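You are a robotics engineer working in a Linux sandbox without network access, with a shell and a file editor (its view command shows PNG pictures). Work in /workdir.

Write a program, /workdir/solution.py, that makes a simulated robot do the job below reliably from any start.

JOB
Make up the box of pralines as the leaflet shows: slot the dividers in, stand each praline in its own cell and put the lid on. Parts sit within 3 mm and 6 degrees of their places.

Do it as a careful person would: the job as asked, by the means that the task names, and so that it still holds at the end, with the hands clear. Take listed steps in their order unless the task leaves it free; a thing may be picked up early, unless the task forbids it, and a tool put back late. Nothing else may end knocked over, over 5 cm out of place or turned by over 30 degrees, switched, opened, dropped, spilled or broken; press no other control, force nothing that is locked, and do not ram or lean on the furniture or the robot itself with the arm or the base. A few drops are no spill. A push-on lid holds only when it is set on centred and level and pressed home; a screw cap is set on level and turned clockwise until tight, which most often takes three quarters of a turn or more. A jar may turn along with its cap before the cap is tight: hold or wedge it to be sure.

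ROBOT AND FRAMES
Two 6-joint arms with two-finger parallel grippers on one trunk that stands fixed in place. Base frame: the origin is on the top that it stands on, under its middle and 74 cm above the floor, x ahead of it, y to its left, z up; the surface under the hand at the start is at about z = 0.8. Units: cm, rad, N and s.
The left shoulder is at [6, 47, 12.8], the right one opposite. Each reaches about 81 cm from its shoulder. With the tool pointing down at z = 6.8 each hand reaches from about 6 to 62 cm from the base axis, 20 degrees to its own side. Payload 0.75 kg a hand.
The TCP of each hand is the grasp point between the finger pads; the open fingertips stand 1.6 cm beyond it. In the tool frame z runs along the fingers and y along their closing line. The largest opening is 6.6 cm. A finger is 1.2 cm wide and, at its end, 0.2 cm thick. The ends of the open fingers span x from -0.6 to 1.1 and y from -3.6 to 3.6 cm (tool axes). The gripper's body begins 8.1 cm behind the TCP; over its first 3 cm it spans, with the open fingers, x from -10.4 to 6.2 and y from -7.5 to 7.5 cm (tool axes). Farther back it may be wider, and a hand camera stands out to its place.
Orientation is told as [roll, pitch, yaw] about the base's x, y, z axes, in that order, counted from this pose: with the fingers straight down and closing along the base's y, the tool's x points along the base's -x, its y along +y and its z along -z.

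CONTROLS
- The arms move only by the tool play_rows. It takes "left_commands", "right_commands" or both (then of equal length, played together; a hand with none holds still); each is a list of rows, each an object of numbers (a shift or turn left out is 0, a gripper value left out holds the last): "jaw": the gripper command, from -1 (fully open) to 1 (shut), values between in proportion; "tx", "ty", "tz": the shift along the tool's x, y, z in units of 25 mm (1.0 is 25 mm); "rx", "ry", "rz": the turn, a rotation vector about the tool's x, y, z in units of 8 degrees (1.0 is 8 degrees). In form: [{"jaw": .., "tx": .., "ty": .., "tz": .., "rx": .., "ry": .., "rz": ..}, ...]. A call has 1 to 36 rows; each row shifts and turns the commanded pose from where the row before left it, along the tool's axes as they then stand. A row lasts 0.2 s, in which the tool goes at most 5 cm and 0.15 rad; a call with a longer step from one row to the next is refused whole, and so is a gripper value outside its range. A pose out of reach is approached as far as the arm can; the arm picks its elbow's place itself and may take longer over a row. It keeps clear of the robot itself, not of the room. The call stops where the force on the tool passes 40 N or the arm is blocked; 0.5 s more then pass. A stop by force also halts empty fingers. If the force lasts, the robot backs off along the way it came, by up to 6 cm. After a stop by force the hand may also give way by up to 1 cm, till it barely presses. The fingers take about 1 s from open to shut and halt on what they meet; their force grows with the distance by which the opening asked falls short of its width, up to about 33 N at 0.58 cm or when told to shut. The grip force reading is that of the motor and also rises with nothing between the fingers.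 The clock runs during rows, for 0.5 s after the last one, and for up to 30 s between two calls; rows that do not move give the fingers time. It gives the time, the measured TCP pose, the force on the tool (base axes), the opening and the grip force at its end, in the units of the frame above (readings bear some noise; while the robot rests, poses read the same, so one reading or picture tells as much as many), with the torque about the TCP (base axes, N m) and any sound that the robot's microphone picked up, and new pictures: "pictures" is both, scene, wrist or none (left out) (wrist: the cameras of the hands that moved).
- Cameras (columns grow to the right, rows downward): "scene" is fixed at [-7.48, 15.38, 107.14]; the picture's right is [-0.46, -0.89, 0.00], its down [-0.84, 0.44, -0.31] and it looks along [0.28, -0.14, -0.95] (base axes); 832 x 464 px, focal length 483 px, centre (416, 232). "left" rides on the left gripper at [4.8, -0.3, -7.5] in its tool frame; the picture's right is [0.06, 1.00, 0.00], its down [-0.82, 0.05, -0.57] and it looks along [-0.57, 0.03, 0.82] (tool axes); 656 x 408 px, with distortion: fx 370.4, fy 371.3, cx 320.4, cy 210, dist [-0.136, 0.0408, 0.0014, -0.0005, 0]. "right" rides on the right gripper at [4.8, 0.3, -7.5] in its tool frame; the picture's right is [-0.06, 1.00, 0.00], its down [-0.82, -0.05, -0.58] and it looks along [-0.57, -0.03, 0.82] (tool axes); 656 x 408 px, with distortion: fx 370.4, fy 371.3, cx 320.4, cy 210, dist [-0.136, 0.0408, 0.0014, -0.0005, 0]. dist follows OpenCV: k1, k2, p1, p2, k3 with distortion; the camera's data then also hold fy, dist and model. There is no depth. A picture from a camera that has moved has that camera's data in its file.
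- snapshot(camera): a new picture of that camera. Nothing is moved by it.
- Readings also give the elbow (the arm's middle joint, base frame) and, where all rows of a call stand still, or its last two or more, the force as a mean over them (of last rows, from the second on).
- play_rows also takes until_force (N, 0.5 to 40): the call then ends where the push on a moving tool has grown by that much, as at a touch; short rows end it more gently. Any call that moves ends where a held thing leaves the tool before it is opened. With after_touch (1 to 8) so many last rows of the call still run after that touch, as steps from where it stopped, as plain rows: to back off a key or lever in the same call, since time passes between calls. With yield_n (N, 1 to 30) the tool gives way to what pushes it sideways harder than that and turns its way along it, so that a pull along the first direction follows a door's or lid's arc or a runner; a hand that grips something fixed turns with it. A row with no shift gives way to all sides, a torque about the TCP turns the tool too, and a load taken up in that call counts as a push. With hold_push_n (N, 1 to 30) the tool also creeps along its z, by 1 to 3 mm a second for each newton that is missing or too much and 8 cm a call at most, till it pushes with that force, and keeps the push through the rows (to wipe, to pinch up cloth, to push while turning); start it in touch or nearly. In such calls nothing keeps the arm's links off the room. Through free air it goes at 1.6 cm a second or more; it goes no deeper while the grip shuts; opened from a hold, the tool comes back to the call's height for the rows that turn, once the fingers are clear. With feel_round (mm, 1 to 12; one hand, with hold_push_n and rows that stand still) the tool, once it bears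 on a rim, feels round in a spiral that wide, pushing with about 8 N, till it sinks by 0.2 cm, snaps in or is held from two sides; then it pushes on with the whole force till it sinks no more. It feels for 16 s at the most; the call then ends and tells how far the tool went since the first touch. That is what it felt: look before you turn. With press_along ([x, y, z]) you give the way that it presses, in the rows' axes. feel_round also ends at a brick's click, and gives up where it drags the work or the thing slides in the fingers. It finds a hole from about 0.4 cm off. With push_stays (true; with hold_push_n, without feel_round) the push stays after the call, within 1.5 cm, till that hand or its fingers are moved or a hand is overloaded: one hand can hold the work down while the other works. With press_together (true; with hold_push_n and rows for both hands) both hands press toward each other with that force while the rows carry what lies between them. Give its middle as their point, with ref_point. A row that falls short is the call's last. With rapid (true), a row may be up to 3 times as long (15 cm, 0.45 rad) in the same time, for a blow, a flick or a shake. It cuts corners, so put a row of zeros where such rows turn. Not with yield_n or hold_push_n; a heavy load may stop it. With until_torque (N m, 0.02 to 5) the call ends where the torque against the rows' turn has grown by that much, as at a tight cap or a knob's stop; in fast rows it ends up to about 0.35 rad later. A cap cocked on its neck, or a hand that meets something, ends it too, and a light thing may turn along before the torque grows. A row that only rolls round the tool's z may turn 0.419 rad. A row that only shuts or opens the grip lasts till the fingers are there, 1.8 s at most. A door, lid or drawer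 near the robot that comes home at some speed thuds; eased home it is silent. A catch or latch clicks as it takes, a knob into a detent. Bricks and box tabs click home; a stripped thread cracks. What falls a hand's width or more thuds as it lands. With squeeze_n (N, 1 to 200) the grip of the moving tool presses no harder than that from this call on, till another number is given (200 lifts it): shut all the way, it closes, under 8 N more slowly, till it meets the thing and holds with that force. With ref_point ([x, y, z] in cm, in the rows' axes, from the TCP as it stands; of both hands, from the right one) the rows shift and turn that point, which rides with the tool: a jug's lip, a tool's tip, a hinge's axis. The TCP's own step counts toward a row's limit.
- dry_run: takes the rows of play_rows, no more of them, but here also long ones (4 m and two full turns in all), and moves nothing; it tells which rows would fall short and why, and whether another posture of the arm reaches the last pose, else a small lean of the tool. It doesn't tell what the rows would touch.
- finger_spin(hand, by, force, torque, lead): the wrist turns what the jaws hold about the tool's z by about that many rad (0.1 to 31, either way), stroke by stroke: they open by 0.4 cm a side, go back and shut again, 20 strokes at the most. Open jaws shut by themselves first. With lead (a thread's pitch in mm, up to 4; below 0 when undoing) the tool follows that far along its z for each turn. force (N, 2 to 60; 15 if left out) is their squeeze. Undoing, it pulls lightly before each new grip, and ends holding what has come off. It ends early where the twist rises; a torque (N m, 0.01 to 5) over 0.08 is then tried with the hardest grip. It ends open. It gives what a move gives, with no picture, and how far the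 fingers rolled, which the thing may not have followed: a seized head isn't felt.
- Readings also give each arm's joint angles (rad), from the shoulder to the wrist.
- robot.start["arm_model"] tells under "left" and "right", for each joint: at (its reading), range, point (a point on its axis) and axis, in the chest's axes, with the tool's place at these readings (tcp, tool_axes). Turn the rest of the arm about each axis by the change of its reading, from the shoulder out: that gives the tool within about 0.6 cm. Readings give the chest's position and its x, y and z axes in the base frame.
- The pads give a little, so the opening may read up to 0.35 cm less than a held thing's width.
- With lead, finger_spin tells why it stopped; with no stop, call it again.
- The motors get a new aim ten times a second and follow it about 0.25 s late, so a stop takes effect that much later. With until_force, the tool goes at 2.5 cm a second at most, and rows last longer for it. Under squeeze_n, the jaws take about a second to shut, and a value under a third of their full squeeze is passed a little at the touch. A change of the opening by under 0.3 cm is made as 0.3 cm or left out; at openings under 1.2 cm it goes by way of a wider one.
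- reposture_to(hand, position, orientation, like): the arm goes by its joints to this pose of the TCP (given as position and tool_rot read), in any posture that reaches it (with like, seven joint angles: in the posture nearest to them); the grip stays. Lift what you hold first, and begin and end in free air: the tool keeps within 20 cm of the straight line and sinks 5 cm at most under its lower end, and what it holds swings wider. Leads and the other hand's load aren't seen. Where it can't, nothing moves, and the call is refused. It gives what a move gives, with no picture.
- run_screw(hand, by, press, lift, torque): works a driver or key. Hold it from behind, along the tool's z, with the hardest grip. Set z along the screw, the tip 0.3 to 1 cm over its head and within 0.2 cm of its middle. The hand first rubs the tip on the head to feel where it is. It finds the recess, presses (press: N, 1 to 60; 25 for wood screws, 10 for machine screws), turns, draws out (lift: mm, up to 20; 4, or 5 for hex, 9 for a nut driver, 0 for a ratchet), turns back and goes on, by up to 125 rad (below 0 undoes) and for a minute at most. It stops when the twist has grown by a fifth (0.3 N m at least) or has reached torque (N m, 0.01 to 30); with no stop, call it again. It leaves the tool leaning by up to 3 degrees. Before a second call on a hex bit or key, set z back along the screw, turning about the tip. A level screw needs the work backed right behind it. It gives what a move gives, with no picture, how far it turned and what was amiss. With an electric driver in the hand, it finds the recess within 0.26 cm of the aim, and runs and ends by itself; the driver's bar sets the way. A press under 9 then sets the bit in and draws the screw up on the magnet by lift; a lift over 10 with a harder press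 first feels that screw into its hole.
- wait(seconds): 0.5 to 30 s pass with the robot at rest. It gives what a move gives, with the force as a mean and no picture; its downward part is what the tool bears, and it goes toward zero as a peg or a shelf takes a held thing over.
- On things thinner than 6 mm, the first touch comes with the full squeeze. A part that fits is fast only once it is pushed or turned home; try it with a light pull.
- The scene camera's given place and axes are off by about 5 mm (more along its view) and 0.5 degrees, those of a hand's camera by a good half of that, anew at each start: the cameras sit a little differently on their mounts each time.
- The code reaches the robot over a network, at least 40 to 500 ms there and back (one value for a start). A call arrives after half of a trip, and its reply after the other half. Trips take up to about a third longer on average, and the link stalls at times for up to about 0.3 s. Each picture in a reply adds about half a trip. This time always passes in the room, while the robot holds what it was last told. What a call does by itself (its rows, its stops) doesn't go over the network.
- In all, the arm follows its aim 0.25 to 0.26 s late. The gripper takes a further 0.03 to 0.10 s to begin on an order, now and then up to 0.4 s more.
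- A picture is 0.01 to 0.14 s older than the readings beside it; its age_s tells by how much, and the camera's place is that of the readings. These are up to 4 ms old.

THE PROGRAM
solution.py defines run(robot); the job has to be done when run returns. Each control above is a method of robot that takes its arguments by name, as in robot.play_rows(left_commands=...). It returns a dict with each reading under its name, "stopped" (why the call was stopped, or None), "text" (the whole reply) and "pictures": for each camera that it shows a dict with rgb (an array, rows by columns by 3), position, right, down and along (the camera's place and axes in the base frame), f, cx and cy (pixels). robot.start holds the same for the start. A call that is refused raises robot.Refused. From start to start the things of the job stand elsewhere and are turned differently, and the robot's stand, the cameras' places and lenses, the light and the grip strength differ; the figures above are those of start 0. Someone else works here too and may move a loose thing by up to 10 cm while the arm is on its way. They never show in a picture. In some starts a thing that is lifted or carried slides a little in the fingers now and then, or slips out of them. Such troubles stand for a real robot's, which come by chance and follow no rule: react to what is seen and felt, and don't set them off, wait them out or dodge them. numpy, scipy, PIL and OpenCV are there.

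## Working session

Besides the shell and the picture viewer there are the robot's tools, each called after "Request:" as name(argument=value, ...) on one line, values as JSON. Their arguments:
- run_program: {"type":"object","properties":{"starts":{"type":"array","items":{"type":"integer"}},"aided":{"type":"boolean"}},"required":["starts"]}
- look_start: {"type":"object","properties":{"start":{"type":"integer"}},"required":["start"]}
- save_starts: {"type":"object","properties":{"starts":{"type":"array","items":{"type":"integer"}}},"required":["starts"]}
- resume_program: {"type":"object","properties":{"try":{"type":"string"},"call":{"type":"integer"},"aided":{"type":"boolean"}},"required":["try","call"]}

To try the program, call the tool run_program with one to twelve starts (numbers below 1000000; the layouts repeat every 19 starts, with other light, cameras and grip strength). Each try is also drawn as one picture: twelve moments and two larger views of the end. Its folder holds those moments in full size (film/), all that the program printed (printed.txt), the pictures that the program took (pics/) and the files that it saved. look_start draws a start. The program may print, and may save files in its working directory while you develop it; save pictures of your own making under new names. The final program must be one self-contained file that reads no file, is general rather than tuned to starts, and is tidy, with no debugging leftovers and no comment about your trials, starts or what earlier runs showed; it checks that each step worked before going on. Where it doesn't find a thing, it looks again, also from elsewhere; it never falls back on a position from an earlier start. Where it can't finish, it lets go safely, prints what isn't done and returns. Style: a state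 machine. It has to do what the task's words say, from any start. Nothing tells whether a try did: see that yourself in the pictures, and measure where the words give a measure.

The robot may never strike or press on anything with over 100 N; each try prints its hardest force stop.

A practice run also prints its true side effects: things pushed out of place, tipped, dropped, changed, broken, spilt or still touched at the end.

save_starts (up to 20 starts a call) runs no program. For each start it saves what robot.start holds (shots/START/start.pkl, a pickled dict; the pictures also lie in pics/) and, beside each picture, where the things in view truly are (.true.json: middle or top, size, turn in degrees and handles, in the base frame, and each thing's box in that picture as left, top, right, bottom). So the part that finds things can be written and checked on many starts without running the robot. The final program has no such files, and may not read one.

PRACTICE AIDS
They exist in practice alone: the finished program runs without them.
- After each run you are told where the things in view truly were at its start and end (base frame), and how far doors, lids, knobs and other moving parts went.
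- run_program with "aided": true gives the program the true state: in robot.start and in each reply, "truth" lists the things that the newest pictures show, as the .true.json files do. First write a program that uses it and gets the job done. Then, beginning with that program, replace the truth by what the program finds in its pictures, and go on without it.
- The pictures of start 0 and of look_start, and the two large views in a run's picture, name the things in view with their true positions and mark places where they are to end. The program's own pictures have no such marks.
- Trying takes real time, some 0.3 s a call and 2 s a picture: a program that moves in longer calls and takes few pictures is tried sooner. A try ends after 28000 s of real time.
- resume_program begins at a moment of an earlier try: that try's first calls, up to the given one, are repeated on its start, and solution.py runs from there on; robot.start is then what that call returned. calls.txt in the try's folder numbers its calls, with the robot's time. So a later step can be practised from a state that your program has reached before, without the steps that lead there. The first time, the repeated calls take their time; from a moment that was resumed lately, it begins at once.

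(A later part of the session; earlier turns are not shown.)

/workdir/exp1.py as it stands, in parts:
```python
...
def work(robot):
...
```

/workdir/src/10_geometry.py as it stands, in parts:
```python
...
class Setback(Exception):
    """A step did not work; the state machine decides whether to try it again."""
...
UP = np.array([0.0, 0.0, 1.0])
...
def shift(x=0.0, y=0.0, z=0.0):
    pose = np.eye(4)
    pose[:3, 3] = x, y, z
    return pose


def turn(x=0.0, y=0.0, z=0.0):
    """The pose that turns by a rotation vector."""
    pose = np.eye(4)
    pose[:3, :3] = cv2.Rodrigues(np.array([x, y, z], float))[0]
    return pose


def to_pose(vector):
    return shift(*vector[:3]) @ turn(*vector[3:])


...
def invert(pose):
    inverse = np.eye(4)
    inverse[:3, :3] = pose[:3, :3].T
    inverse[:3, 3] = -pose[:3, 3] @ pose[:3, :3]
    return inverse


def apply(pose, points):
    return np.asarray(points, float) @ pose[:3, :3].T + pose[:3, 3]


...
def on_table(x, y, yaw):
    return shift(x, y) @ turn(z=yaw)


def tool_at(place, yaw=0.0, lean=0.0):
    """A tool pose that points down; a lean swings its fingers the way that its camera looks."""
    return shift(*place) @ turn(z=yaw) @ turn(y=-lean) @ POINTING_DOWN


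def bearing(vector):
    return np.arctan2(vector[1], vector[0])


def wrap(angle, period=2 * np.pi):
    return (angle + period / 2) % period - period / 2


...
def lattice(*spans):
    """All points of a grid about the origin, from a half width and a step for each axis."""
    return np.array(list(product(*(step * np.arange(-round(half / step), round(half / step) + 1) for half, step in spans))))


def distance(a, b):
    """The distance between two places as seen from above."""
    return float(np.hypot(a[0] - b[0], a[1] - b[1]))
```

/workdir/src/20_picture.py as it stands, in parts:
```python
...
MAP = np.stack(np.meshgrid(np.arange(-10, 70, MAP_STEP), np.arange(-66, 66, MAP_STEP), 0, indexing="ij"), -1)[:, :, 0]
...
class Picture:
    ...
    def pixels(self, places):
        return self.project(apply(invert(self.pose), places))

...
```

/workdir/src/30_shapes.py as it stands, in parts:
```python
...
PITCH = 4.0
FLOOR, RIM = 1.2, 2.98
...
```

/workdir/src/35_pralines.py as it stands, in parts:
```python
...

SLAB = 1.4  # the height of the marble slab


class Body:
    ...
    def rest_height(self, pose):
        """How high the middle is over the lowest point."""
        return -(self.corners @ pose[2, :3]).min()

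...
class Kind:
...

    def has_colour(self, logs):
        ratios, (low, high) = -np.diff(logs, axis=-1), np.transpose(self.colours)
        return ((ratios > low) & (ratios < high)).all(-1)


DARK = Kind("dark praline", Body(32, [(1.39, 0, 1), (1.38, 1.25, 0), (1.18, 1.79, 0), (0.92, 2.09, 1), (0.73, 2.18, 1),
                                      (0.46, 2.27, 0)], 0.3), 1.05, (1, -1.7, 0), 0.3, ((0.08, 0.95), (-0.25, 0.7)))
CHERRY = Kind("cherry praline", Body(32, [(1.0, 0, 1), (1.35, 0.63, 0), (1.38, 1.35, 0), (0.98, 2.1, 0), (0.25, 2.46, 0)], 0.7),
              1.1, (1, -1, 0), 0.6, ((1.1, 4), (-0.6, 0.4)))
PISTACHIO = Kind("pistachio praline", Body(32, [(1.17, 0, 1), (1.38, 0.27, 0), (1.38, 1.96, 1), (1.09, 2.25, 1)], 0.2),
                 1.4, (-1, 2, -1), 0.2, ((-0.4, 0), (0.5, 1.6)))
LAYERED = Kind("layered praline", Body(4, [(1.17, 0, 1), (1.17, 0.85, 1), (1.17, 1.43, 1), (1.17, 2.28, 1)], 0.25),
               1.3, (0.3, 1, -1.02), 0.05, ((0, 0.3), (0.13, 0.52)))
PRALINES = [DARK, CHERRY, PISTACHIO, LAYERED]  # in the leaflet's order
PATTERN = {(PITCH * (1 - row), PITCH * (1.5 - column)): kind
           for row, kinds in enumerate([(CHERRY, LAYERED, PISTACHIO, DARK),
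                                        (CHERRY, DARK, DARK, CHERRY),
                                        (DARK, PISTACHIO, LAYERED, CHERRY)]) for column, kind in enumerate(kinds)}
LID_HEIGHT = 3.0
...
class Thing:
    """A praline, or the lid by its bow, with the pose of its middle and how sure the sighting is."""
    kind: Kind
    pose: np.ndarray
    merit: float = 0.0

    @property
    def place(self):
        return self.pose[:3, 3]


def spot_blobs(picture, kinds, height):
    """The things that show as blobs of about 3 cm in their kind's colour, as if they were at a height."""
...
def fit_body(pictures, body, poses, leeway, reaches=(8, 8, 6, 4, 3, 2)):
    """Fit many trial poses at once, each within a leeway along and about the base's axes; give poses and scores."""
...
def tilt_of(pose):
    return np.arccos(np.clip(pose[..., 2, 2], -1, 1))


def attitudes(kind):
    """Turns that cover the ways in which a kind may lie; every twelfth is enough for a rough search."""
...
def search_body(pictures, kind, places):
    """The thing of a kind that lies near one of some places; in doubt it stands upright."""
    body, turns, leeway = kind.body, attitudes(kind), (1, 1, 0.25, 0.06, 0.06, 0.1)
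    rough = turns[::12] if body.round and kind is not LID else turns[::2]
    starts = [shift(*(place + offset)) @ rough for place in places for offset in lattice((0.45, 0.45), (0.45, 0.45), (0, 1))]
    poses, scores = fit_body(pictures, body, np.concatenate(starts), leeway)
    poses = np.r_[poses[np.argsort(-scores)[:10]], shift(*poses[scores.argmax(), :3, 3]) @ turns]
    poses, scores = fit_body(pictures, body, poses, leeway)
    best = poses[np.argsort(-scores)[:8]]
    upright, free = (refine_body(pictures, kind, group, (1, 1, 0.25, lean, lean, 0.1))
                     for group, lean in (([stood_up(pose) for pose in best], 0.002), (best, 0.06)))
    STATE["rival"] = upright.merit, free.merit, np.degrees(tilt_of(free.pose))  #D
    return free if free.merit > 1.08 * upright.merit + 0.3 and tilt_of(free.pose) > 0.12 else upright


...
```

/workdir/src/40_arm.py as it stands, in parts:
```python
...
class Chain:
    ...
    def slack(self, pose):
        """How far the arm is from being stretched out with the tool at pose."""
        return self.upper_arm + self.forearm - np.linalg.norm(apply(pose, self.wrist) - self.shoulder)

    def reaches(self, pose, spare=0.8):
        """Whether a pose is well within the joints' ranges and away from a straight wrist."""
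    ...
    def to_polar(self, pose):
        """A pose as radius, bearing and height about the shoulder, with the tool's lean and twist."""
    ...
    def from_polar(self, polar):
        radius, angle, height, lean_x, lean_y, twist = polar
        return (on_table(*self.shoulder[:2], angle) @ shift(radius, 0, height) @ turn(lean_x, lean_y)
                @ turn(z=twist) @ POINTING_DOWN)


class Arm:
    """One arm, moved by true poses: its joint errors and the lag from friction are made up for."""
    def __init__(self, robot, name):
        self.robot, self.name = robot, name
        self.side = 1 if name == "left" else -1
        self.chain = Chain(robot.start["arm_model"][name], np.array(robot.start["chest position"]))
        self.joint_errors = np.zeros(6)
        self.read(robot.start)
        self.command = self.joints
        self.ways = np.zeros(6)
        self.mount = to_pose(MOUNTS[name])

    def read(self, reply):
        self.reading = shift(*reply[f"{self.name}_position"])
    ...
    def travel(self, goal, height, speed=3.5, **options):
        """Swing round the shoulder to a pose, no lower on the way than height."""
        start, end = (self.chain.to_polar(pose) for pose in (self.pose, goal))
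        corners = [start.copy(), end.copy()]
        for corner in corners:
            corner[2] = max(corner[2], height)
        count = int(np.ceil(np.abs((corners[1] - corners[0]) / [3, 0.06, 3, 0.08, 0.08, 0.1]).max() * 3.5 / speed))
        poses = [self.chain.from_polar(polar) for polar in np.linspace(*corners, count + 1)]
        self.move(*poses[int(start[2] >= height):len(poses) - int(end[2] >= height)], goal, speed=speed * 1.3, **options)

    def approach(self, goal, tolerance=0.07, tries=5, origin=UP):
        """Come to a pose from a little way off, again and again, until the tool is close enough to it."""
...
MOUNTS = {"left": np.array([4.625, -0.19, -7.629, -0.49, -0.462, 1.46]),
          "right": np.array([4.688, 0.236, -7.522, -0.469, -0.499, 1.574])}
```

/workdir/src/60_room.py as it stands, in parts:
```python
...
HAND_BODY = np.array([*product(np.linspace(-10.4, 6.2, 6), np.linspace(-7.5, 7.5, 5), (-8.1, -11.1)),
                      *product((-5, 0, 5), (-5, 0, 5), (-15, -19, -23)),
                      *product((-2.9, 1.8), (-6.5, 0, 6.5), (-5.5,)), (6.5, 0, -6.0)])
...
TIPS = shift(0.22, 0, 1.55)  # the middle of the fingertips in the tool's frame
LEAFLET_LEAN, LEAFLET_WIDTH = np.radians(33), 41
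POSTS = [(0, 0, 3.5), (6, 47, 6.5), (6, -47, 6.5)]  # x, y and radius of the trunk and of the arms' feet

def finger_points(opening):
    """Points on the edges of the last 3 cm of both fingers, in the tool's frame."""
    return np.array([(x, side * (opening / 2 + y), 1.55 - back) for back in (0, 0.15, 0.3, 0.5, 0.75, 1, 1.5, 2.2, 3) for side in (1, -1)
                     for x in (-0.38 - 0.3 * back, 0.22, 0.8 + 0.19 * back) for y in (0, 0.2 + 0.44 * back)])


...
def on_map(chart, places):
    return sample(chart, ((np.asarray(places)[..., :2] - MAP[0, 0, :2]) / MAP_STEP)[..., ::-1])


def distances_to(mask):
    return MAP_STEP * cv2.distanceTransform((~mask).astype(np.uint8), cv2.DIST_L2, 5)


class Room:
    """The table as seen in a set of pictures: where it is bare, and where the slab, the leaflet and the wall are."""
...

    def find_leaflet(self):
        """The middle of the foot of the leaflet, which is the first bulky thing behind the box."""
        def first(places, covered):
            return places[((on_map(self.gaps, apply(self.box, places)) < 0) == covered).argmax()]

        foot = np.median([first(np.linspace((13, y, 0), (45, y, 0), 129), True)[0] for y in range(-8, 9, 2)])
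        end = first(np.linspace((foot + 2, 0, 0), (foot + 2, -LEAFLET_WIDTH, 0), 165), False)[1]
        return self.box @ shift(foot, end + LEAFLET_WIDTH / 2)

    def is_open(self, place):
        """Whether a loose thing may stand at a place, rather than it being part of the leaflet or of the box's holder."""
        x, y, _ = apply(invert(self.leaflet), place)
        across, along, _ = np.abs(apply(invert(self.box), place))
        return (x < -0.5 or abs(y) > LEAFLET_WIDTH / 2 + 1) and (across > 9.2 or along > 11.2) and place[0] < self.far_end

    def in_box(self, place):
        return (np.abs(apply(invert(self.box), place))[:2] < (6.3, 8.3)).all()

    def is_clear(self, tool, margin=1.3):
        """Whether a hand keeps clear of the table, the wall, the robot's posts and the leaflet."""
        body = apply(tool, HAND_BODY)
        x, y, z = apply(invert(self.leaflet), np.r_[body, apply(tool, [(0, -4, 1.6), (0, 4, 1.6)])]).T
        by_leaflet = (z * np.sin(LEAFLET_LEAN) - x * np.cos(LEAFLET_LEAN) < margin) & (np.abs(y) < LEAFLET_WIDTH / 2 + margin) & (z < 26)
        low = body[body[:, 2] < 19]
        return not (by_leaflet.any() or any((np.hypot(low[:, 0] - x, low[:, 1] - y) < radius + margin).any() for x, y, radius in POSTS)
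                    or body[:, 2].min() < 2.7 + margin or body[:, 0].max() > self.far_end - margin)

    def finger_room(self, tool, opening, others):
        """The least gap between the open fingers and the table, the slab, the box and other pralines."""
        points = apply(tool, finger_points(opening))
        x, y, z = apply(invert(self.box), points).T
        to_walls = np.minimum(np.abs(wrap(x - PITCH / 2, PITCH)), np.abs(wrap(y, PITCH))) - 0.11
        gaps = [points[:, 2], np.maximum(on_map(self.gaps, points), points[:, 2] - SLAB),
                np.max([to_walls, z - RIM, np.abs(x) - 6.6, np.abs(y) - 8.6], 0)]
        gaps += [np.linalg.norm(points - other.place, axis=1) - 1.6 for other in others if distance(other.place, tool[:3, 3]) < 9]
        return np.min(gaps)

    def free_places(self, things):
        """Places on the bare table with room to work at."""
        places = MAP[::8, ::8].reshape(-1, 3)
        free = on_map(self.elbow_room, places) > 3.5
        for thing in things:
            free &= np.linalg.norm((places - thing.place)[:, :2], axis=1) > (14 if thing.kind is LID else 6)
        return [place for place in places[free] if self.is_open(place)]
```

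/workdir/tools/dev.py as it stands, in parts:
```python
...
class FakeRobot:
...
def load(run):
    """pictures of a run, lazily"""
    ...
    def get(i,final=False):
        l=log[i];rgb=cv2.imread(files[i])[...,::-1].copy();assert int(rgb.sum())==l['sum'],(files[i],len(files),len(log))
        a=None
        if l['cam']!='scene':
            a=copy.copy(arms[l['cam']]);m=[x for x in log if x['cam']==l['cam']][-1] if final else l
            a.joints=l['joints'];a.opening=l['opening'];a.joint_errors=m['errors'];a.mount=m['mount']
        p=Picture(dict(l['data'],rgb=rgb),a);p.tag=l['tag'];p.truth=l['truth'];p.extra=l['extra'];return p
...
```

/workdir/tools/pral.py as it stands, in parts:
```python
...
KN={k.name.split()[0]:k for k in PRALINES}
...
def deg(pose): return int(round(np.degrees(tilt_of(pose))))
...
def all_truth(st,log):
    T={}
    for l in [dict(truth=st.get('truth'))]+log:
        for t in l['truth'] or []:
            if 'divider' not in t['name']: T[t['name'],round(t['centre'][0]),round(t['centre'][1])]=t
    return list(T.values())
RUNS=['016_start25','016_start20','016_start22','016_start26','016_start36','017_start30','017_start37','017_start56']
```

```bash
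cd /workdir && python - <<'EOF'
import re
p='src/60_room.py';s=open(p).read()
a=s.index('    def find_leaflet');b=s.index('    def is_open')
s=s[:a]+'''    def find_leaflet(self):
        """The pose of the middle of the leaflet's foot: a strip of its width behind the box is covered, the rim of it is not."""
        probes = lattice((2, 1), (LEAFLET_WIDTH / 2 + 2, 1), (0, 1)) + [0.5, 0.5, 0]
        weights = np.where((probes[:, 0] > 0) & (np.abs(probes[:, 1]) < LEAFLET_WIDTH / 2), 1, -1)
        trials = np.array([self.box @ on_table(x + 24, y, yaw) for x, y, yaw in lattice((10, 0.7), (16, 1), (0.28, 0.04))])
        covered = on_map(self.gaps, probes @ trials[:, :3, :3].swapaxes(1, 2) + trials[:, None, :3, 3]) < 0
        return trials[(covered @ weights).argmax()]

'''+s[b:]
s+='''
    def spot(self, pictures, kinds):
        """The things of some kinds that show in pictures, the surest first."""
        found = []
        for picture in pictures:
            for blob in spot_blobs(picture, kinds, LID_HEIGHT + 1.15 if LID in kinds else 1.9):
                body, pixel = blob.kind.body, picture.pixels(blob.place)
                levels = [LID_HEIGHT] if blob.kind is LID else [0, SLAB]
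                places = [picture.places(pixel, level + body.height / 2) for level in levels]
                if self.is_open(places[0]) or self.in_box(places[-1]):
                    turns = attitudes(blob.kind)[{LID: slice(0, 36), LAYERED: slice(0, 11, 3)}.get(blob.kind, slice(0, 1))]
                    poses, scores = fit_body([picture], body, np.concatenate([shift(*place) @ turns for place in places]),
                                             (0.5, 0.5, 0.1, 0.1, 0.1, 0.1), (4, 4, 3, 2))
                    if scores.max() > 1.5:
                        found.append(Thing(blob.kind, poses[scores.argmax()], blob.merit * scores.max()))
        things = []
        for thing in sorted(found, key=lambda thing: -thing.merit):
            if all(distance(thing.place, other.place) > 2.2 for other in things):
                things.append(thing)
        return things
'''
open(p,'w').write(s)
EOF
cat > t36.py <<'EOF'
exec(open('tools/pral.py').read())
for run in RUNS+['017_start35','017_start31','017_start27','017_start42']:
    try: st,log,get=load(run)
    except Exception as e: print(run,'none');continue
    T=all_truth(st,log)
    pics=[get(i,True) for i,l in enumerate(log) if l['tag']=='survey'][:11]
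    L=int(run.split('start')[1])%19;bc={1:(21,0),6:(21,0),17:(31,-5),5:(31,-5),0:(31,5),4:(26,5)}.get(L,(31,10))
    t0=time.time();R=Room(pics,shift(*bc));t1=time.time()
    th=R.spot(pics,PRALINES);t2=time.time();lid=R.spot(pics,[LID])
    print(run,L,'leaflet',R.leaflet[:2,3]-bc,round(np.degrees(bearing(R.leaflet[:3,0]))),R.far_end,'t',np.array([t1-t0,t2-t1,time.time()-t2]))
    out=[]
    for t in th+lid:
        c=[(distance(t.place,q['centre']),q) for q in T if q['name'].split()[0]==t.kind.name.split()[0]];d,q=min(c,key=lambda x:x[0]) if c else (9,None)
        out.append(f"{t.kind.name[:2]}{t.merit:.0f}"+(f"({d:.1f},{t.place[2]-q['centre'][2]:.1f})" if d<2.5 else f"[FALSE {t.place[0]:.0f},{t.place[1]:.0f}]"))
    print('  ',len([t for t in T if 'pral' in t['name']]),' '.join(out))
EOF
ls runs | tail -14; python t36.py
```

```text
015_start2
015_start42
015_start5
015_start6
016_start20
016_start22
016_start25
016_start26
016_start30
016_start36
016_start37
017_start30
017_start37
017_start56
016_start25 6 leaflet [21.9 -5. ] 0 61.75 t [0.68 0.65 0.53]
   11 da39(0.5,-0.1) pi29(0.4,-0.1) la29(0.2,-0.0) la19[FALSE 21,-21] pi16(0.2,-0.3) da15(0.6,-0.1) ch14(0.5,-1.5) da13(0.3,-0.3) ch12(0.2,-0.1) da12(0.5,-0.1) ch11(0.4,-0.1) ch10(0.4,-0.1) da9[FALSE 34,4] da5(2.0,1.3) da4[FALSE 16,7] da4[FALSE 15,-7] li49[FALSE 37,32]
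016_start20 1 leaflet [21.2 -5. ] 0 62.25 t [0.48 0.66 0.8 ]
   11 la67[FALSE 32,-27] da34(0.8,-1.4) da29(0.9,-0.1) da27(2.1,-0.1) pi22(1.8,-0.1) la21(0.9,-0.1) da14(1.1,1.3) ch13(1.2,-1.5) ch11(1.2,-0.1) ch10(1.1,-0.1) ch10(1.3,-0.1) pi8(0.8,-0.1) la6[FALSE 15,6] la5[FALSE 15,-8] li49[FALSE 34,30] li4[FALSE 21,-8] li3[FALSE 16,7] li3[FALSE 16,-8]
016_start22 3 leaflet [21.9 -3. ] 0 69.75 t [0.62 0.67 0.4 ]
   11 la43(1.1,1.3) la38[FALSE 34,-17] da30(1.1,-1.4) pi29(1.0,-0.1) da26(1.0,-0.1) pi17(0.8,-0.1) da16(0.6,1.3) ch14(0.9,-0.1) ch14(0.9,-0.1) ch13(0.7,-0.1) ch13(1.0,-0.3) da10(0.5,1.4) da2[FALSE 27,3] li40[FALSE 50,47]
016_start26 7 leaflet [21.9 -4. ] 0 69.75 t [0.49 0.69 0.48]
   12 la59(0.7,-0.0) la53(0.8,-0.1) da31(0.9,-1.4) pi30(0.8,-0.1) da30(0.8,-0.1) pi26(0.8,-0.1) da24(0.7,-0.1) da17(0.9,-0.6) ch13(1.1,-0.1) ch13(1.6,-1.5) ch12(0.9,-0.1) ch11(0.9,-0.1) li51[FALSE 46,41] li8[FALSE 32,-1]
016_start36 17 leaflet [ 18.4 -10. ] 9 69.75 t [0.59 0.65 0.54]
   11 la35(0.9,-0.0) da30(1.0,-0.1) da26(0.8,-0.1) la25[FALSE 33,-25] da23(0.8,-0.1) pi20(1.0,-0.1) pi19(0.5,-0.1) ch12(1.8,-1.5) da11(0.8,-0.1) ch11(1.1,-0.1) ch10(0.8,-0.1) ch10(0.6,-0.1) la10[FALSE 26,3] da3[FALSE 28,4] li40[FALSE 54,28] li5[FALSE 29,7] li2[FALSE 37,2]
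017_start30 11 leaflet [21.9 -4. ] 2 69.75 t [0.48 0.68 0.38]
   12 la55(0.7,-0.0) la53(1.0,-0.1) da31(0.7,-0.1) da30(0.6,-0.1) pi29(0.6,-0.1) da29(0.7,-1.5) da27(0.6,-0.1) pi24(0.5,-0.1) ch15(1.0,-0.1) ch14(1.0,-0.1) ch12(1.5,-0.2) ch11(0.8,-0.1) da4[FALSE 27,2] li54[FALSE 52,42]
017_start37 18 leaflet [ 20.5 -12. ] 0 69.75 t [0.62 0.65 0.4 ]
   12 la39(0.3,-0.1) la33(0.5,-0.1) da29(0.3,-0.1) pi24(0.3,-0.1) pi23(0.1,-0.0) da18(0.9,-0.1) da13(0.7,-0.1) ch12(0.7,-0.1) ch12(0.4,-0.1) ch12(0.5,-0.1) ch12(0.7,-0.1) li42[FALSE 52,45] li4[FALSE 28,-3]
017_start56 18 leaflet [ 21.2 -15. ] 2 69.75 t [0.48 0.64 0.39]
   12 la40(0.2,-0.0) la34(0.4,-0.0) da31(0.4,-0.1) pi28(0.0,-0.0) da19(0.1,-0.1) pi15(0.3,-0.1) ch15(0.6,-0.1) ch14(0.4,-0.1) ch13(0.4,-0.1) ch13(0.5,-0.1) da11(1.0,-0.1) da6(0.8,-0.1) da2[FALSE 27,3] li42[FALSE 52,45]
017_start35 none
017_start31 none
017_start27 none
017_start42 none
```

```bash
cd /workdir && python - <<'EOF'
p='src/60_room.py';s=open(p).read()
a=s.index('    def is_clear');b=s.index('    def spot(')
s=s[:a]+'''    def is_clear(self, tool, margin=1.3):
        """Whether a hand keeps clear of the table, of bulky things, the wall, the robot's posts and the leaflet."""
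        body = apply(tool, HAND_BODY)
        x, y, z = apply(invert(self.leaflet), np.r_[body, apply(tool, [(0, -4, 1.6), (0, 4, 1.6)])]).T
        by_leaflet = (z * np.sin(LEAFLET_LEAN) - x * np.cos(LEAFLET_LEAN) < margin) & (np.abs(y) < LEAFLET_WIDTH / 2 + margin) & (z < 26)
        by_posts = np.linalg.norm(body[:, None, :2] - POSTS[:, :2], axis=2) < POSTS[:, 2] + margin
        too_low = body[:, 2] < margin + RIM * (on_map(self.gaps, body) < 2.5)
        return not (by_leaflet.any() or by_posts.any() or too_low.any() or body[:, 0].max() > self.far_end - margin)

    def make_way(self, tool):
        """A pose on a hand's way, drawn towards the middle of the table until it is clear."""
        for _ in range(15):
            if self.is_clear(tool, 1.0):
                break
            tool = shift(0.6 * np.sign(self.box[0, 3] - tool[0, 3]), 0, 0.2) @ tool
        return tool

    def finger_room(self, tool, opening, others=()):
        """The least gap between the open hand and the table, the slab, the box and other pralines."""
        points = apply(tool, finger_points(opening))
        x, y, z = apply(invert(self.box), points).T
        to_walls = np.minimum(np.abs(wrap(x - PITCH / 2, PITCH)), np.abs(wrap(y, PITCH))) - 0.11
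        gap = np.min([points[:, 2], np.maximum(on_map(self.gaps, points), points[:, 2] - SLAB),
                      np.max([to_walls, z - RIM, np.abs(x) - 6.6, np.abs(y) - 8.6], 0)])
        for part, radius in ((points, 1.6), (apply(tool, HAND_BODY), 3.0)) if others else ():
            gap = min(gap, np.linalg.norm(part[:, None] - [other.place for other in others], axis=2).min() - radius)
        return gap

    def free_places(self, things):
        """Places on the bare table, and how far each is from the nearest thing."""
        places = MAP[::6, ::6].reshape(-1, 3)
        room = on_map(self.elbow_room, places)
        for thing in things:
            room = np.minimum(room, np.linalg.norm((places - thing.place)[:, :2], axis=1) - (11.5 if thing.kind is LID else 1.5))
        return places[room > 2.7], room[room > 2.7]

'''+s[b:]
s=s.replace("POSTS = [(0, 0, 3.5), (6, 47, 6.5), (6, -47, 6.5)]","POSTS = np.array([(0, 0, 3.5), (6, 47, 6.5), (6, -47, 6.5)])")
open(p,'w').write(s)
p='src/40_arm.py';s=open(p).read()
s=s.replace('''        self.mount = to_pose(MOUNTS[name])
''','''        self.mount = to_pose(MOUNTS[name])
        self.room = None
''')
s=s.replace('''        poses = [self.chain.from_polar(polar) for polar in np.linspace(*corners, count + 1)]
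''','''        poses = [self.chain.from_polar(polar) for polar in np.linspace(*corners, count + 1)]
        if self.room:
            poses = [self.room.make_way(pose) for pose in poses]
''')
open(p,'w').write(s)
EOF
cat > src/70_planning.py <<'EOF'
# ---------------------------------------------------------------- planning

LEANS = np.radians(np.arange(-36, 37, 9))
GRIP_PLAY = 1.1  # how much wider than a thing the fingers come down on it
UPRIGHT = 0.15  # the largest tilt that counts as standing


@dataclass(eq=False)
class Plan:
    """An arm's way to move a thing: the tool's pose in the thing's frame, and the pose in which the thing is to end."""
    cost: float
    arm: Arm
    grip: np.ndarray
    goal: np.ndarray
    cell: tuple = None


def cheapest(options):
    return min(options, key=lambda option: option[0], default=(np.inf, None, None))


class Planner:
    """Plans the next move of a thing: into a cell if it can, else upright or nearer by way of the table."""

    def __init__(self, room, arms, thing, others):
        self.room, self.arms, self.thing, self.others = room, arms, thing, others
        self.opening = 2 * thing.kind.body.radius + GRIP_PLAY
        self.standing = tilt_of(thing.pose) < UPRIGHT

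    def strain(self, arm, tool):
        """How awkward a pose is for an arm; infinite where it cannot work."""
        if not (arm.chain.reaches(shift(z=3) @ tool) and arm.chain.reaches(tool) and self.room.is_clear(tool)):
            return np.inf
        return np.sum((arm.chain.to_polar(tool)[3:] / [0.3, 0.3, 1.6]) ** 2) + 0.7 * max(0, 3.5 - arm.chain.slack(tool))

    def crowding(self, tool):
        return 30 * max(0, 0.7 - self.room.finger_room(tool, self.opening, self.others)) ** 2

    def tool_on(self, place, yaw, lean):
        """The tool with its fingertips on the thing if its middle is at a place."""
        kind = self.thing.kind
        if self.standing:
            return tool_at(place + (kind.grip_height - kind.body.height / 2) * UP, yaw, lean) @ invert(TIPS)
        return tool_at(place, yaw, lean) @ shift(z=0.4) @ invert(TIPS)

    def grips(self, arm, lean):
        """The best grip at a lean for each way in which the thing then tilts, as cost, tool pose and that tilt."""
        pose, kind, found = self.thing.pose, self.thing.kind, {}
        step = np.pi / 12 if kind.body.round and kind is not LID else np.pi / 2
        for yaw in bearing(pose[:3, 0] if self.standing else pose[:3, 2]) + np.arange(0, 2 * np.pi, step):
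            tool = self.tool_on(self.thing.place, yaw, lean)
            cost = self.strain(arm, tool)
            if np.isfinite(cost):
                ahead, aside, upward = pose[:3, 2] @ turn(z=yaw)[:3, :3]
                tilt = 0 if self.standing else np.arctan2(ahead, upward) if abs(aside) < 0.3 else np.nan
                cost += self.crowding(tool) + (0 if self.standing else 3 * abs(aside))
                found.setdefault(str(np.sign(tilt)), []).append((cost, tool, tilt))
        return [cheapest(options) for options in found.values()]

    def into_box(self, arm, tool, lean, cells):
        """The best way to take the thing from a grip to one of some places in the box, as cost, its pose and the place."""
        kind, grip, options = self.thing.kind, invert(self.thing.pose) @ tool, []
        facing = turn(z=-bearing(tool[:3, 1]) + np.pi / 2) @ self.thing.pose if kind in ROUND else np.eye(4)
        facing[:3, 3] = 0, 0, kind.seat_height
        for cell, eighth in product(cells, range(0, 8, 4 if kind is LID else 1 if kind in ROUND else 2)):
            goal = self.room.box @ on_table(*cell, eighth * np.pi / 4) @ facing
            options.append((self.strain(arm, shift(z=0.5) @ goal @ grip) + 0.3 * (eighth % 2 == 0), goal, cell))
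        return cheapest(options)

    def resting_places(self, arm, cells):
        """The few free places on the table from which the thing is best taken on, each with a cost."""
        def stretch(other, places):
            return np.maximum(np.linalg.norm((places - other.chain.shoulder)[..., :2], axis=-1) - 52, 0) ** 2 / 25

        places, room = self.room.free_places(self.others)
        costs = 0.03 * np.linalg.norm(places - self.thing.place, axis=1)
        if self.standing:
            seats = apply(self.room.box, [(*cell, 0) for cell in cells])
            costs += 1.5 * np.maximum(4.5 - room, 0) + stretch(arm, places)
            costs += np.min([stretch(other, places) + stretch(other, seats).min() for other in self.arms], 0)
        else:
            costs += 0.7 * np.maximum(9 - room, 0) + (np.linalg.norm((places - arm.chain.shoulder)[:, :2], axis=1) - 37) ** 2 / 30
        return [(costs[k], places[k]) for k in np.argsort(costs)[:40:4]]

    def onto_table(self, arm, lean, places):
        """The best way to end with a lean at one of some places, as cost, place and yaw."""
        options = []
        for (cost, place), yaw in product(places, np.arange(0, 2 * np.pi, np.pi / 6)):
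            if cost < cheapest(options)[0]:
                tool = self.tool_on(place + 1.3 * UP, yaw, lean)
                cost += self.strain(arm, tool)
                options.append((cost + self.crowding(tool) if np.isfinite(cost) else cost, place, yaw))
        return cheapest(options)

    def plans(self, arm, cells):
        thing, places, ends = self.thing, None, {}
        for lean in LEANS[2:-1] if self.standing else LEANS:
            for cost, tool, tilt in self.grips(arm, lean):
                grip = invert(thing.pose) @ tool
                if self.standing:
                    more, goal, cell = self.into_box(arm, tool, lean, cells)
                    yield Plan(cost + more, arm, grip, goal, cell)
                    if more < 2.5 or thing.kind is LID:
                        continue
                places = places or self.resting_places(arm, cells)
                for end in [lean] if self.standing or np.isnan(tilt) else LEANS:
                    if end not in ends:
                        ends[end] = self.onto_table(arm, end, places)
                    more, place, yaw = ends[end]
                    if np.isfinite(more):
                        goal = tool_at((0, 0, 0), yaw, end) @ invert(grip)
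                        goal[:3, 3] = place + thing.kind.body.rest_height(goal) * UP
                        yield Plan(cost + more + 4 + 20 * tilt_of(goal) * (not self.standing), arm, grip, goal)

    def best(self, cells, arms):
        plan = min((plan for arm in arms for plan in self.plans(arm, cells)), key=lambda plan: plan.cost, default=None)
        if plan is None or not np.isfinite(plan.cost):
            raise Setback(f"no way was found to move the {self.thing.kind.name}")
        return plan
EOF
python - <<'EOF'
p='/workdir/src/35_pralines.py';s=open(p).read()
s=s.replace('''    def has_colour(self, logs):''','''    @property
    def seat_height(self):
        """How high its middle is when it is in its place."""
        return FLOOR + self.body.height / 2 + LID_HEIGHT * (self is LID)

    def has_colour(self, logs):''')
s=s.replace('''PRALINES = [DARK, CHERRY, PISTACHIO, LAYERED]  # in the leaflet's order
''','''PRALINES = [DARK, CHERRY, PISTACHIO, LAYERED]  # in the leaflet's order
ROUND = PRALINES[:3]
''')
open(p,'w').write(s)
EOF
ls shots | tr '\n' ' '; ls shots/3; cat shots/3/pics/*scene.true.json 2>/dev/null | head -c 1500
```

```text
0 1 10 11 12 13 14 15 16 17 18 2 3 4 5 6 7 8 9 pics
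start.pkl
{"time_s": 0.0, "things": [{"name": "long divider", "centre": [20.9, 36.0, 1.7], "size": [16.4, 0.2, 1.8], "yaw": -90.0, "tilt": 0, "foot_top_z": [0.8, 2.6], "box": [212, 267, 303, 277]}, {"name": "long divider", "centre": [23.7, 36.0, 1.7], "size": [16.4, 0.2, 1.8], "yaw": -90.0, "tilt": 0, "foot_top_z": [0.8, 2.6], "box": [215, 252, 305, 263]}, {"name": "short divider", "centre": [26.5, 36.0, 1.7], "size": [12.4, 0.2, 1.8], "yaw": -90.0, "tilt": 0, "foot_top_z": [0.8, 2.6], "box": [227, 238, 296, 247]}, {"name": "short divider", "centre": [29.3, 36.0, 1.7], "size": [12.4, 0.2, 1.8], "yaw": -90.0, "tilt": 0, "foot_top_z": [0.8, 2.6], "box": [230, 224, 298, 233]}, {"name": "short divider", "centre": [32.1, 36.0, 1.7], "size": [12.4, 0.2, 1.8], "yaw": -90.0, "tilt": 0, "foot_top_z": [0.8, 2.6], "box": [232, 209, 300, 218]}, {"name": "dark praline", "centre": [18.4, -32.8, 1.2], "size": [2.9, 2.9, 2.3], "yaw": 53.0, "tilt": 0, "foot_top_z": [0.0, 2.3], "box": [622, 310, 641, 327]}, {"name": "dark praline", "centre": [25.8, -16.4, 2.6], "size": [2.9, 2.9, 2.3], "yaw": 127.0, "tilt": 0, "foot_top_z": [1.4, 3.7], "box": [535, 261, 553, 278]}, {"name": "dark praline", "centre": [12.0, -15.6, 1.2], "size": [2.9, 2.9, 2.3], "yaw": 64.0, "tilt": 0, "foot_top_z": [0.0, 2.3], "box": [527, 337, 544, 354]}, {"name": "dark praline", "centre": [49.0, -9.1, 1.2], "size": [2.9, 2.9, 2.3], "yaw": 111.0, "tilt": 0, "foot_top_z": [0.0, 2.3], "box": [502, 144, 514, 159]}, {"name": "cherry praline
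```

```bash
cd /workdir && sed -i 's/^UPRIGHT = 0.15.*$//' src/70_planning.py && python - <<'EOF'
p='/workdir/src/35_pralines.py';s=open(p).read()
s=s.replace("SLAB = 1.4  # the height of the marble slab\n","SLAB = 1.4  # the height of the marble slab\nUPRIGHT = 0.12  # the largest tilt that counts as standing\n").replace("tilt_of(free.pose) > 0.12","tilt_of(free.pose) > UPRIGHT")
open(p,'w').write(s)
p='/workdir/src/70_planning.py';s=open(p).read()
s=s.replace("come down on it\n\n\n\n","come down on it\n\n\n")
open(p,'w').write(s)
EOF
cat > t37.py <<'EOF'
exec(open('tools/pral.py').read())
import json
def layout(L):
    T={}
    for f in glob.glob(f'shots/{L}/pics/*.true.json'):
        for t in json.load(open(f))['things']: T[t['name'],round(t['centre'][0]),round(t['centre'][1])]=t
    T=list(T.values());st=pickle.load(open(f'shots/{L}/start.pkl','rb'));arms=[Arm(FakeRobot(st),c) for c in('left','right')]
    bc=np.array({1:(21,0),6:(21,0),17:(31,-5),5:(31,-5),0:(31,5),4:(26,5)}.get(L,(31,10)))
    R=Room.__new__(Room);R.box=shift(*bc);R.leaflet=R.box@shift(21.5,-5);R.far_end=62 if bc[0]==21 else 69
    rel=MAP[...,:2]-bc
    def rect(c,h): return (np.abs(rel-c)<h).all(-1)
    bulky=rect((0,0),(8.6,10.6))|rect((0,-29.5),(10,12.5))|rect((-4.5,26),(7,5))|rect((35,-5),(13.5,20.5))|(MAP[...,1]<-55)|(MAP[...,0]<-6)
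    for x,y,r in POSTS: bulky|=np.hypot(MAP[...,0]-x,MAP[...,1]-y)<(r+3 if y else 5)
    R.gaps=distances_to(bulky)-distances_to(~bulky);R.elbow_room=distances_to(bulky)
    things=[]
    for t in T:
        k=t['name'].split()[0]
        if k in KN: things.append(Thing(KN[k],shift(*t['centre'])@turn(z=np.radians(t['yaw']))@turn(y=np.radians(t['tilt']))))
        elif 'lid' in t['name']: things.append(Thing(LID,shift(*t['centre'][:2],4.15)@turn(z=np.radians(t['yaw']))))
    return R,arms,things
if __name__=='__main__':
  for L in map(int,sys.argv[1:]):
    R,arms,things=layout(L);empty=dict(PATTERN);print('LAYOUT',L,R.box[:2,3],len(things))
    for kind in PRALINES+[LID]:
        for t in [t for t in things if t.kind is kind]:
            things.remove(t);line=f"  {kind.name[:4]} {t.place[:2].round()} t{deg(t.pose)}"
            for n in range(5):
                t0=time.time();P=Planner(R,arms,t,things)
                try: p=P.best([c for c,k in empty.items() if k is kind] if kind is not LID else [(0,0)],arms)
                except Setback as e: line+=' FAIL';break
                a,b=(np.degrees(p.arm.chain.to_polar(x@p.grip)[3:]) for x in(t.pose,p.goal))
                line+=f" | {p.arm.name[0]} c{p.cost:.1f} l{np.hypot(*a[:2]):.0f}/{np.hypot(*b[:2]):.0f} tw{a[2]:.0f}/{b[2]:.0f} r{R.finger_room(t.pose@p.grip,P.opening,things):.1f} -> {p.cell or p.goal[:2,3].round()} t{deg(p.goal)} {time.time()-t0:.1f}s"
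                if p.cell: empty.pop(p.cell,0);break
                z=p.goal[:3,2];t=Thing(kind,shift(*p.goal[:2,3],1.15)@turn(z=bearing(z))@turn(y=0 if deg(p.goal)<40 else np.pi/2) if deg(p.goal)>1 else p.goal)
            print(line)
EOF
python t37.py 0 6 18 > o1 & python t37.py 1 11 3 > o2; wait; cat o1 o2
```

```text
LAYOUT 0 [31.  5.] 11
  dark [ 14. -10.] t0 | r c0.0 l0/0 tw4/-13 r1.1 -> (4.0, -6.0) t0 0.2s
  dark [ 36. -27.] t0 | r c0.2 l0/0 tw3/-18 r1.1 -> (0.0, -2.0) t0 0.1s
  dark [ 40. -42.] t0 | r c1.0 l9/9 tw3/-20 r1.0 -> (0.0, 2.0) t0 0.2s
  dark [ 16. -15.] t0 | l c2.2 l18/18 tw0/15 r0.9 -> (-4.0, 6.0) t0 0.2s
  cher [ 19. -22.] t0 | r c0.4 l0/0 tw-42/-16 r0.6 -> (0.0, -6.0) t0 0.1s
  cher [49.  0.] t0 | l c2.5 l18/18 tw2/6 r1.0 -> (4.0, 6.0) t0 0.1s
  cher [16. -0.] t0 | l c0.0 l0/0 tw0/10 r1.2 -> (0.0, 6.0) t0 0.2s
  cher [ 35. -36.] t0 | r c0.1 l0/0 tw-6/-20 r1.2 -> (-4.0, -6.0) t0 0.1s
  pist [17.  9.] t0 | l c0.0 l0/0 tw4/12 r1.5 -> (4.0, -2.0) t0 0.2s
  pist [ 14. -32.] t0 | r c0.6 l9/9 tw-2/-24 r1.4 -> (-4.0, 2.0) t0 0.1s
  laye [ 25. -24.] t0 | r c0.6 l0/0 tw42/23 r1.4 -> (-4.0, -2.0) t0 0.1s
LAYOUT 6 [21.  0.] 11
  dark [36.  2.] t0 | l c0.1 l0/0 tw-12/26 r1.1 -> (0.0, 2.0) t0 0.2s
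  dark [  7. -11.] t0 | r c0.3 l0/0 tw-46/-20 r1.1 -> (4.0, -6.0) t0 0.2s
  dark [ 17. -15.] t90 | r c39.3 l0/0 tw5/-20 r0.7 -> [ 41. -34.] t90 0.7s | r c21.8 l36/36 tw86/-49 r0.5 -> [ 41. -34.] t18 0.4s | r c0.1 l0/0 tw-20/-26 r1.1 -> (0.0, -2.0) t0 0.1s
  cher [ 24. -48.] t0 | r c0.1 l0/0 tw-3/-25 r1.2 -> (0.0, -6.0) t0 0.1s
  cher [ 32. -41.] t0 | r c0.1 l0/0 tw-14/-29 r0.9 -> (0.0, 6.0) t0 0.1s
  cher [ 39. -21.] t0 | r c0.8 l9/9 tw-38/-25 r1.1 -> (4.0, 6.0) t0 0.1s
  cher [ 25. -29.] t0 | r c0.1 l0/0 tw1/-30 r1.2 -> (-4.0, -6.0) t0 0.1s
  pist [ 30. -14.] t0 | r c0.1 l0/0 tw5/-22 r1.2 -> (4.0, -2.0) t0 0.2s
  pist [ 33. -26.] t90 | r c33.6 l18/36 tw37/41 r0.2 -> [ 41. -34.] t39 0.3s | r c0.2 l0/0 tw20/-32 r1.4 -> (-4.0, 2.0) t0 0.1s
  laye [ 18. -31.] t0 | r c0.4 l0/0 tw22/14 r1.4 -> (-4.0, -2.0) t0 0.0s
  laye [ 21. -21.] t0 | r c0.4 l0/0 tw4/21 r1.4 -> (4.0, 2.0) t0 0.0s
LAYOUT 18 [31. 10.] 11
  dark [ 44. -15.] t140 | r c42.4 l27/36 tw142/-3 r0.6 -> [ 42. -45.] t77 0.3s | r c22.7 l18/36 tw-3/-3 r0.6 -> [ 42. -45.] t36 0.3s | r c0.6 l9/9 tw-3/-15 r1.0 -> (4.0, -6.0) t0 0.2s
  dark [ 19. -22.] t0 | r c2.0 l9/9 tw-57/-21 r1.0 -> (0.0, -2.0) t0 0.2s
  dark [ 48. -16.] t0 | r c3.7 l18/18 tw-0/-22 r0.9 -> (0.0, 2.0) t0 0.2s
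  dark [43. -1.] t0 | l c1.3 l9/9 tw-3/11 r1.0 -> (-4.0, 6.0) t0 0.2s
  cher [ 47. -25.] t0 | r c0.1 l0/0 tw-4/-23 r1.2 -> (-4.0, -6.0) t0 0.1s
  cher [ 44. -35.] t0 | r c0.6 l9/9 tw-7/-19 r1.1 -> (0.0, -6.0) t0 0.1s
  cher [17. -4.] t180 | r c51.3 l36/36 tw32/38 r0.6 -> [ 11. -10.] t108 0.6s | l c26.3 l9/36 tw25/63 r0.7 -> [ 4. 14.] t45 0.5s | l c23.2 l27/27 tw65/24 r0.5 -> [10. 10.] t36 0.5s | l c0.1 l0/0 tw24/2 r1.0 -> (4.0, 6.0) t0 0.3s
  cher [20.  4.] t0 | l c0.2 l0/0 tw35/6 r0.7 -> (0.0, 6.0) t0 0.3s
  pist [18. 18.] t0 | l c0.0 l0/0 tw-2/8 r1.5 -> (4.0, -2.0) t0 0.1s
  pist [ 15. -31.] t0 | r c3.3 l18/18 tw65/-25 r1.3 -> (-4.0, 2.0) t0 0.2s
  laye [ 30. -25.] t0 | r c1.0 l9/9 tw29/21 r1.3 -> (-4.0, -2.0) t0 0.1s
LAYOUT 1 [21.  0.] 11
  dark [36. -1.] t0 | r c0.1 l0/0 tw9/-20 r1.1 -> (4.0, -6.0) t0 0.3s
  dark [  6. -10.] t0 | l c0.7 l0/0 tw15/26 r1.1 -> (0.0, 2.0) t0 0.1s
  dark [ 25. -22.] t0 | r c0.1 l0/0 tw4/-26 r1.1 -> (0.0, -2.0) t0 0.1s
  dark [ 35. -40.] t0 | r c0.1 l0/0 tw-5/-33 r1.1 -> (-4.0, 6.0) t0 0.1s
  cher [ 17. -34.] t0 | r c0.1 l0/0 tw-6/-25 r1.2 -> (0.0, -6.0) t0 0.1s
  cher [39. -7.] t0 | r c0.9 l9/9 tw-47/-25 r1.1 -> (4.0, 6.0) t0 0.2s
  cher [  9. -28.] t0 | r c0.7 l0/0 tw-74/-29 r0.9 -> (0.0, 6.0) t0 0.1s
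  cher [ 34. -18.] t0 | r c0.1 l0/0 tw-2/-30 r1.0 -> (-4.0, -6.0) t0 0.1s
  pist [ 39. -23.] t0 | r c0.7 l9/9 tw-25/-22 r1.4 -> (4.0, -2.0) t0 0.1s
  pist [  7. -17.] t180 | r c53.2 l36/36 tw-64/-17 r0.5 -> [ 41. -36.] t108 0.6s | r c21.4 l27/36 tw-18/-17 r0.5 -> [ 41. -36.] t27 0.3s | r c0.1 l0/0 tw12/-32 r1.4 -> (-4.0, 2.0) t0 0.1s
  laye [  2. -23.] t0 | r c0.3 l0/0 tw-4/14 r1.4 -> (-4.0, -2.0) t0 0.1s
LAYOUT 11 [31. 10.] 11
  dark [43.  6.] t0 | l c0.0 l0/0 tw-3/9 r1.1 -> (0.0, 2.0) t0 0.1s
  dark [ 29. -10.] t0 | r c0.6 l9/9 tw-1/-15 r1.0 -> (4.0, -6.0) t0 0.2s
  dark [ 14. -23.] t0 | r c1.6 l9/9 tw1/-21 r1.0 -> (0.0, -2.0) t0 0.2s
  dark [ 30. -23.] t0 | r c4.7 l0/0 tw6/-14 r1.1 -> [18. -3.] t0 0.2s | l c0.0 l0/0 tw1/11 r1.1 -> (-4.0, 6.0) t0 0.3s
  cher [50.  4.] t0 | l c2.2 l18/18 tw18/2 r1.0 -> (4.0, 6.0) t0 0.0s
  cher [ 32. -36.] t0 | r c0.1 l0/0 tw7/-23 r1.2 -> (-4.0, -6.0) t0 0.1s
  cher [ 47. -21.] t124 | r c32.5 l36/36 tw-49/-36 r0.7 -> [ 42. -44.] t52 0.4s | r c21.7 l27/36 tw-35/-36 r0.5 -> [ 42. -44.] t27 0.3s | r c0.6 l9/9 tw-5/-19 r0.9 -> (0.0, -6.0) t0 0.1s
  cher [ 46. -32.] t0 | r c5.2 l0/0 tw-3/-14 r1.2 -> [18. -3.] t0 0.2s | l c0.0 l0/0 tw1/6 r1.1 -> (0.0, 6.0) t0 0.3s
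  pist [42. 22.] t0 | l c0.0 l0/0 tw8/8 r0.8 -> (4.0, -2.0) t0 0.1s
  pist [38. -2.] t0 | l c0.6 l9/9 tw-19/14 r0.7 -> (-4.0, 2.0) t0 0.2s
  laye [ 47. -11.] t0 | r c1.0 l9/9 tw32/21 r1.3 -> (-4.0, -2.0) t0 0.1s
LAYOUT 3 [31. 10.] 11
  dark [ 18. -33.] t0 | r c0.6 l9/9 tw4/-15 r1.0 -> (4.0, -6.0) t0 0.1s
  dark [ 26. -16.] t0 | r c1.7 l9/9 tw-5/-21 r1.0 -> (0.0, -2.0) t0 0.2s
  dark [ 12. -16.] t0 | l c2.2 l18/18 tw-1/10 r0.9 -> (0.0, 2.0) t0 0.2s
  dark [49. -9.] t0 | r c5.7 l9/9 tw-35/14 r1.0 -> [17. -3.] t0 0.2s | l c0.0 l0/0 tw3/11 r1.0 -> (-4.0, 6.0) t0 0.3s
  cher [48. -2.] t0 | r c1.8 l9/9 tw17/-19 r1.1 -> (0.0, -6.0) t0 0.1s
  cher [32. -4.] t0 | r c0.1 l0/0 tw-6/-23 r1.1 -> (-4.0, -6.0) t0 0.2s
  cher [42. -8.] t25 | r c9.0 l9/9 tw-14/-22 r0.8 -> [ 11. -10.] t9 0.6s | l c0.6 l9/9 tw10/2 r0.9 -> (4.0, 6.0) t0 0.3s
  cher [ 31. -26.] t0 | r c4.8 l0/0 tw-6/14 r1.2 -> [17. -4.] t0 0.2s | l c0.0 l0/0 tw3/6 r1.1 -> (0.0, 6.0) t0 0.3s
  pist [42. 15.] t0 | l c0.1 l0/0 tw22/8 r0.7 -> (4.0, -2.0) t0 0.1s
  pist [ 18. -27.] t0 | r c2.9 l18/18 tw-9/-26 r0.7 -> (-4.0, 2.0) t0 0.2s
  laye [19.  3.] t0 | l c0.6 l0/0 tw-44/-28 r1.2 -> (-4.0, -2.0) t0 0.2s
```

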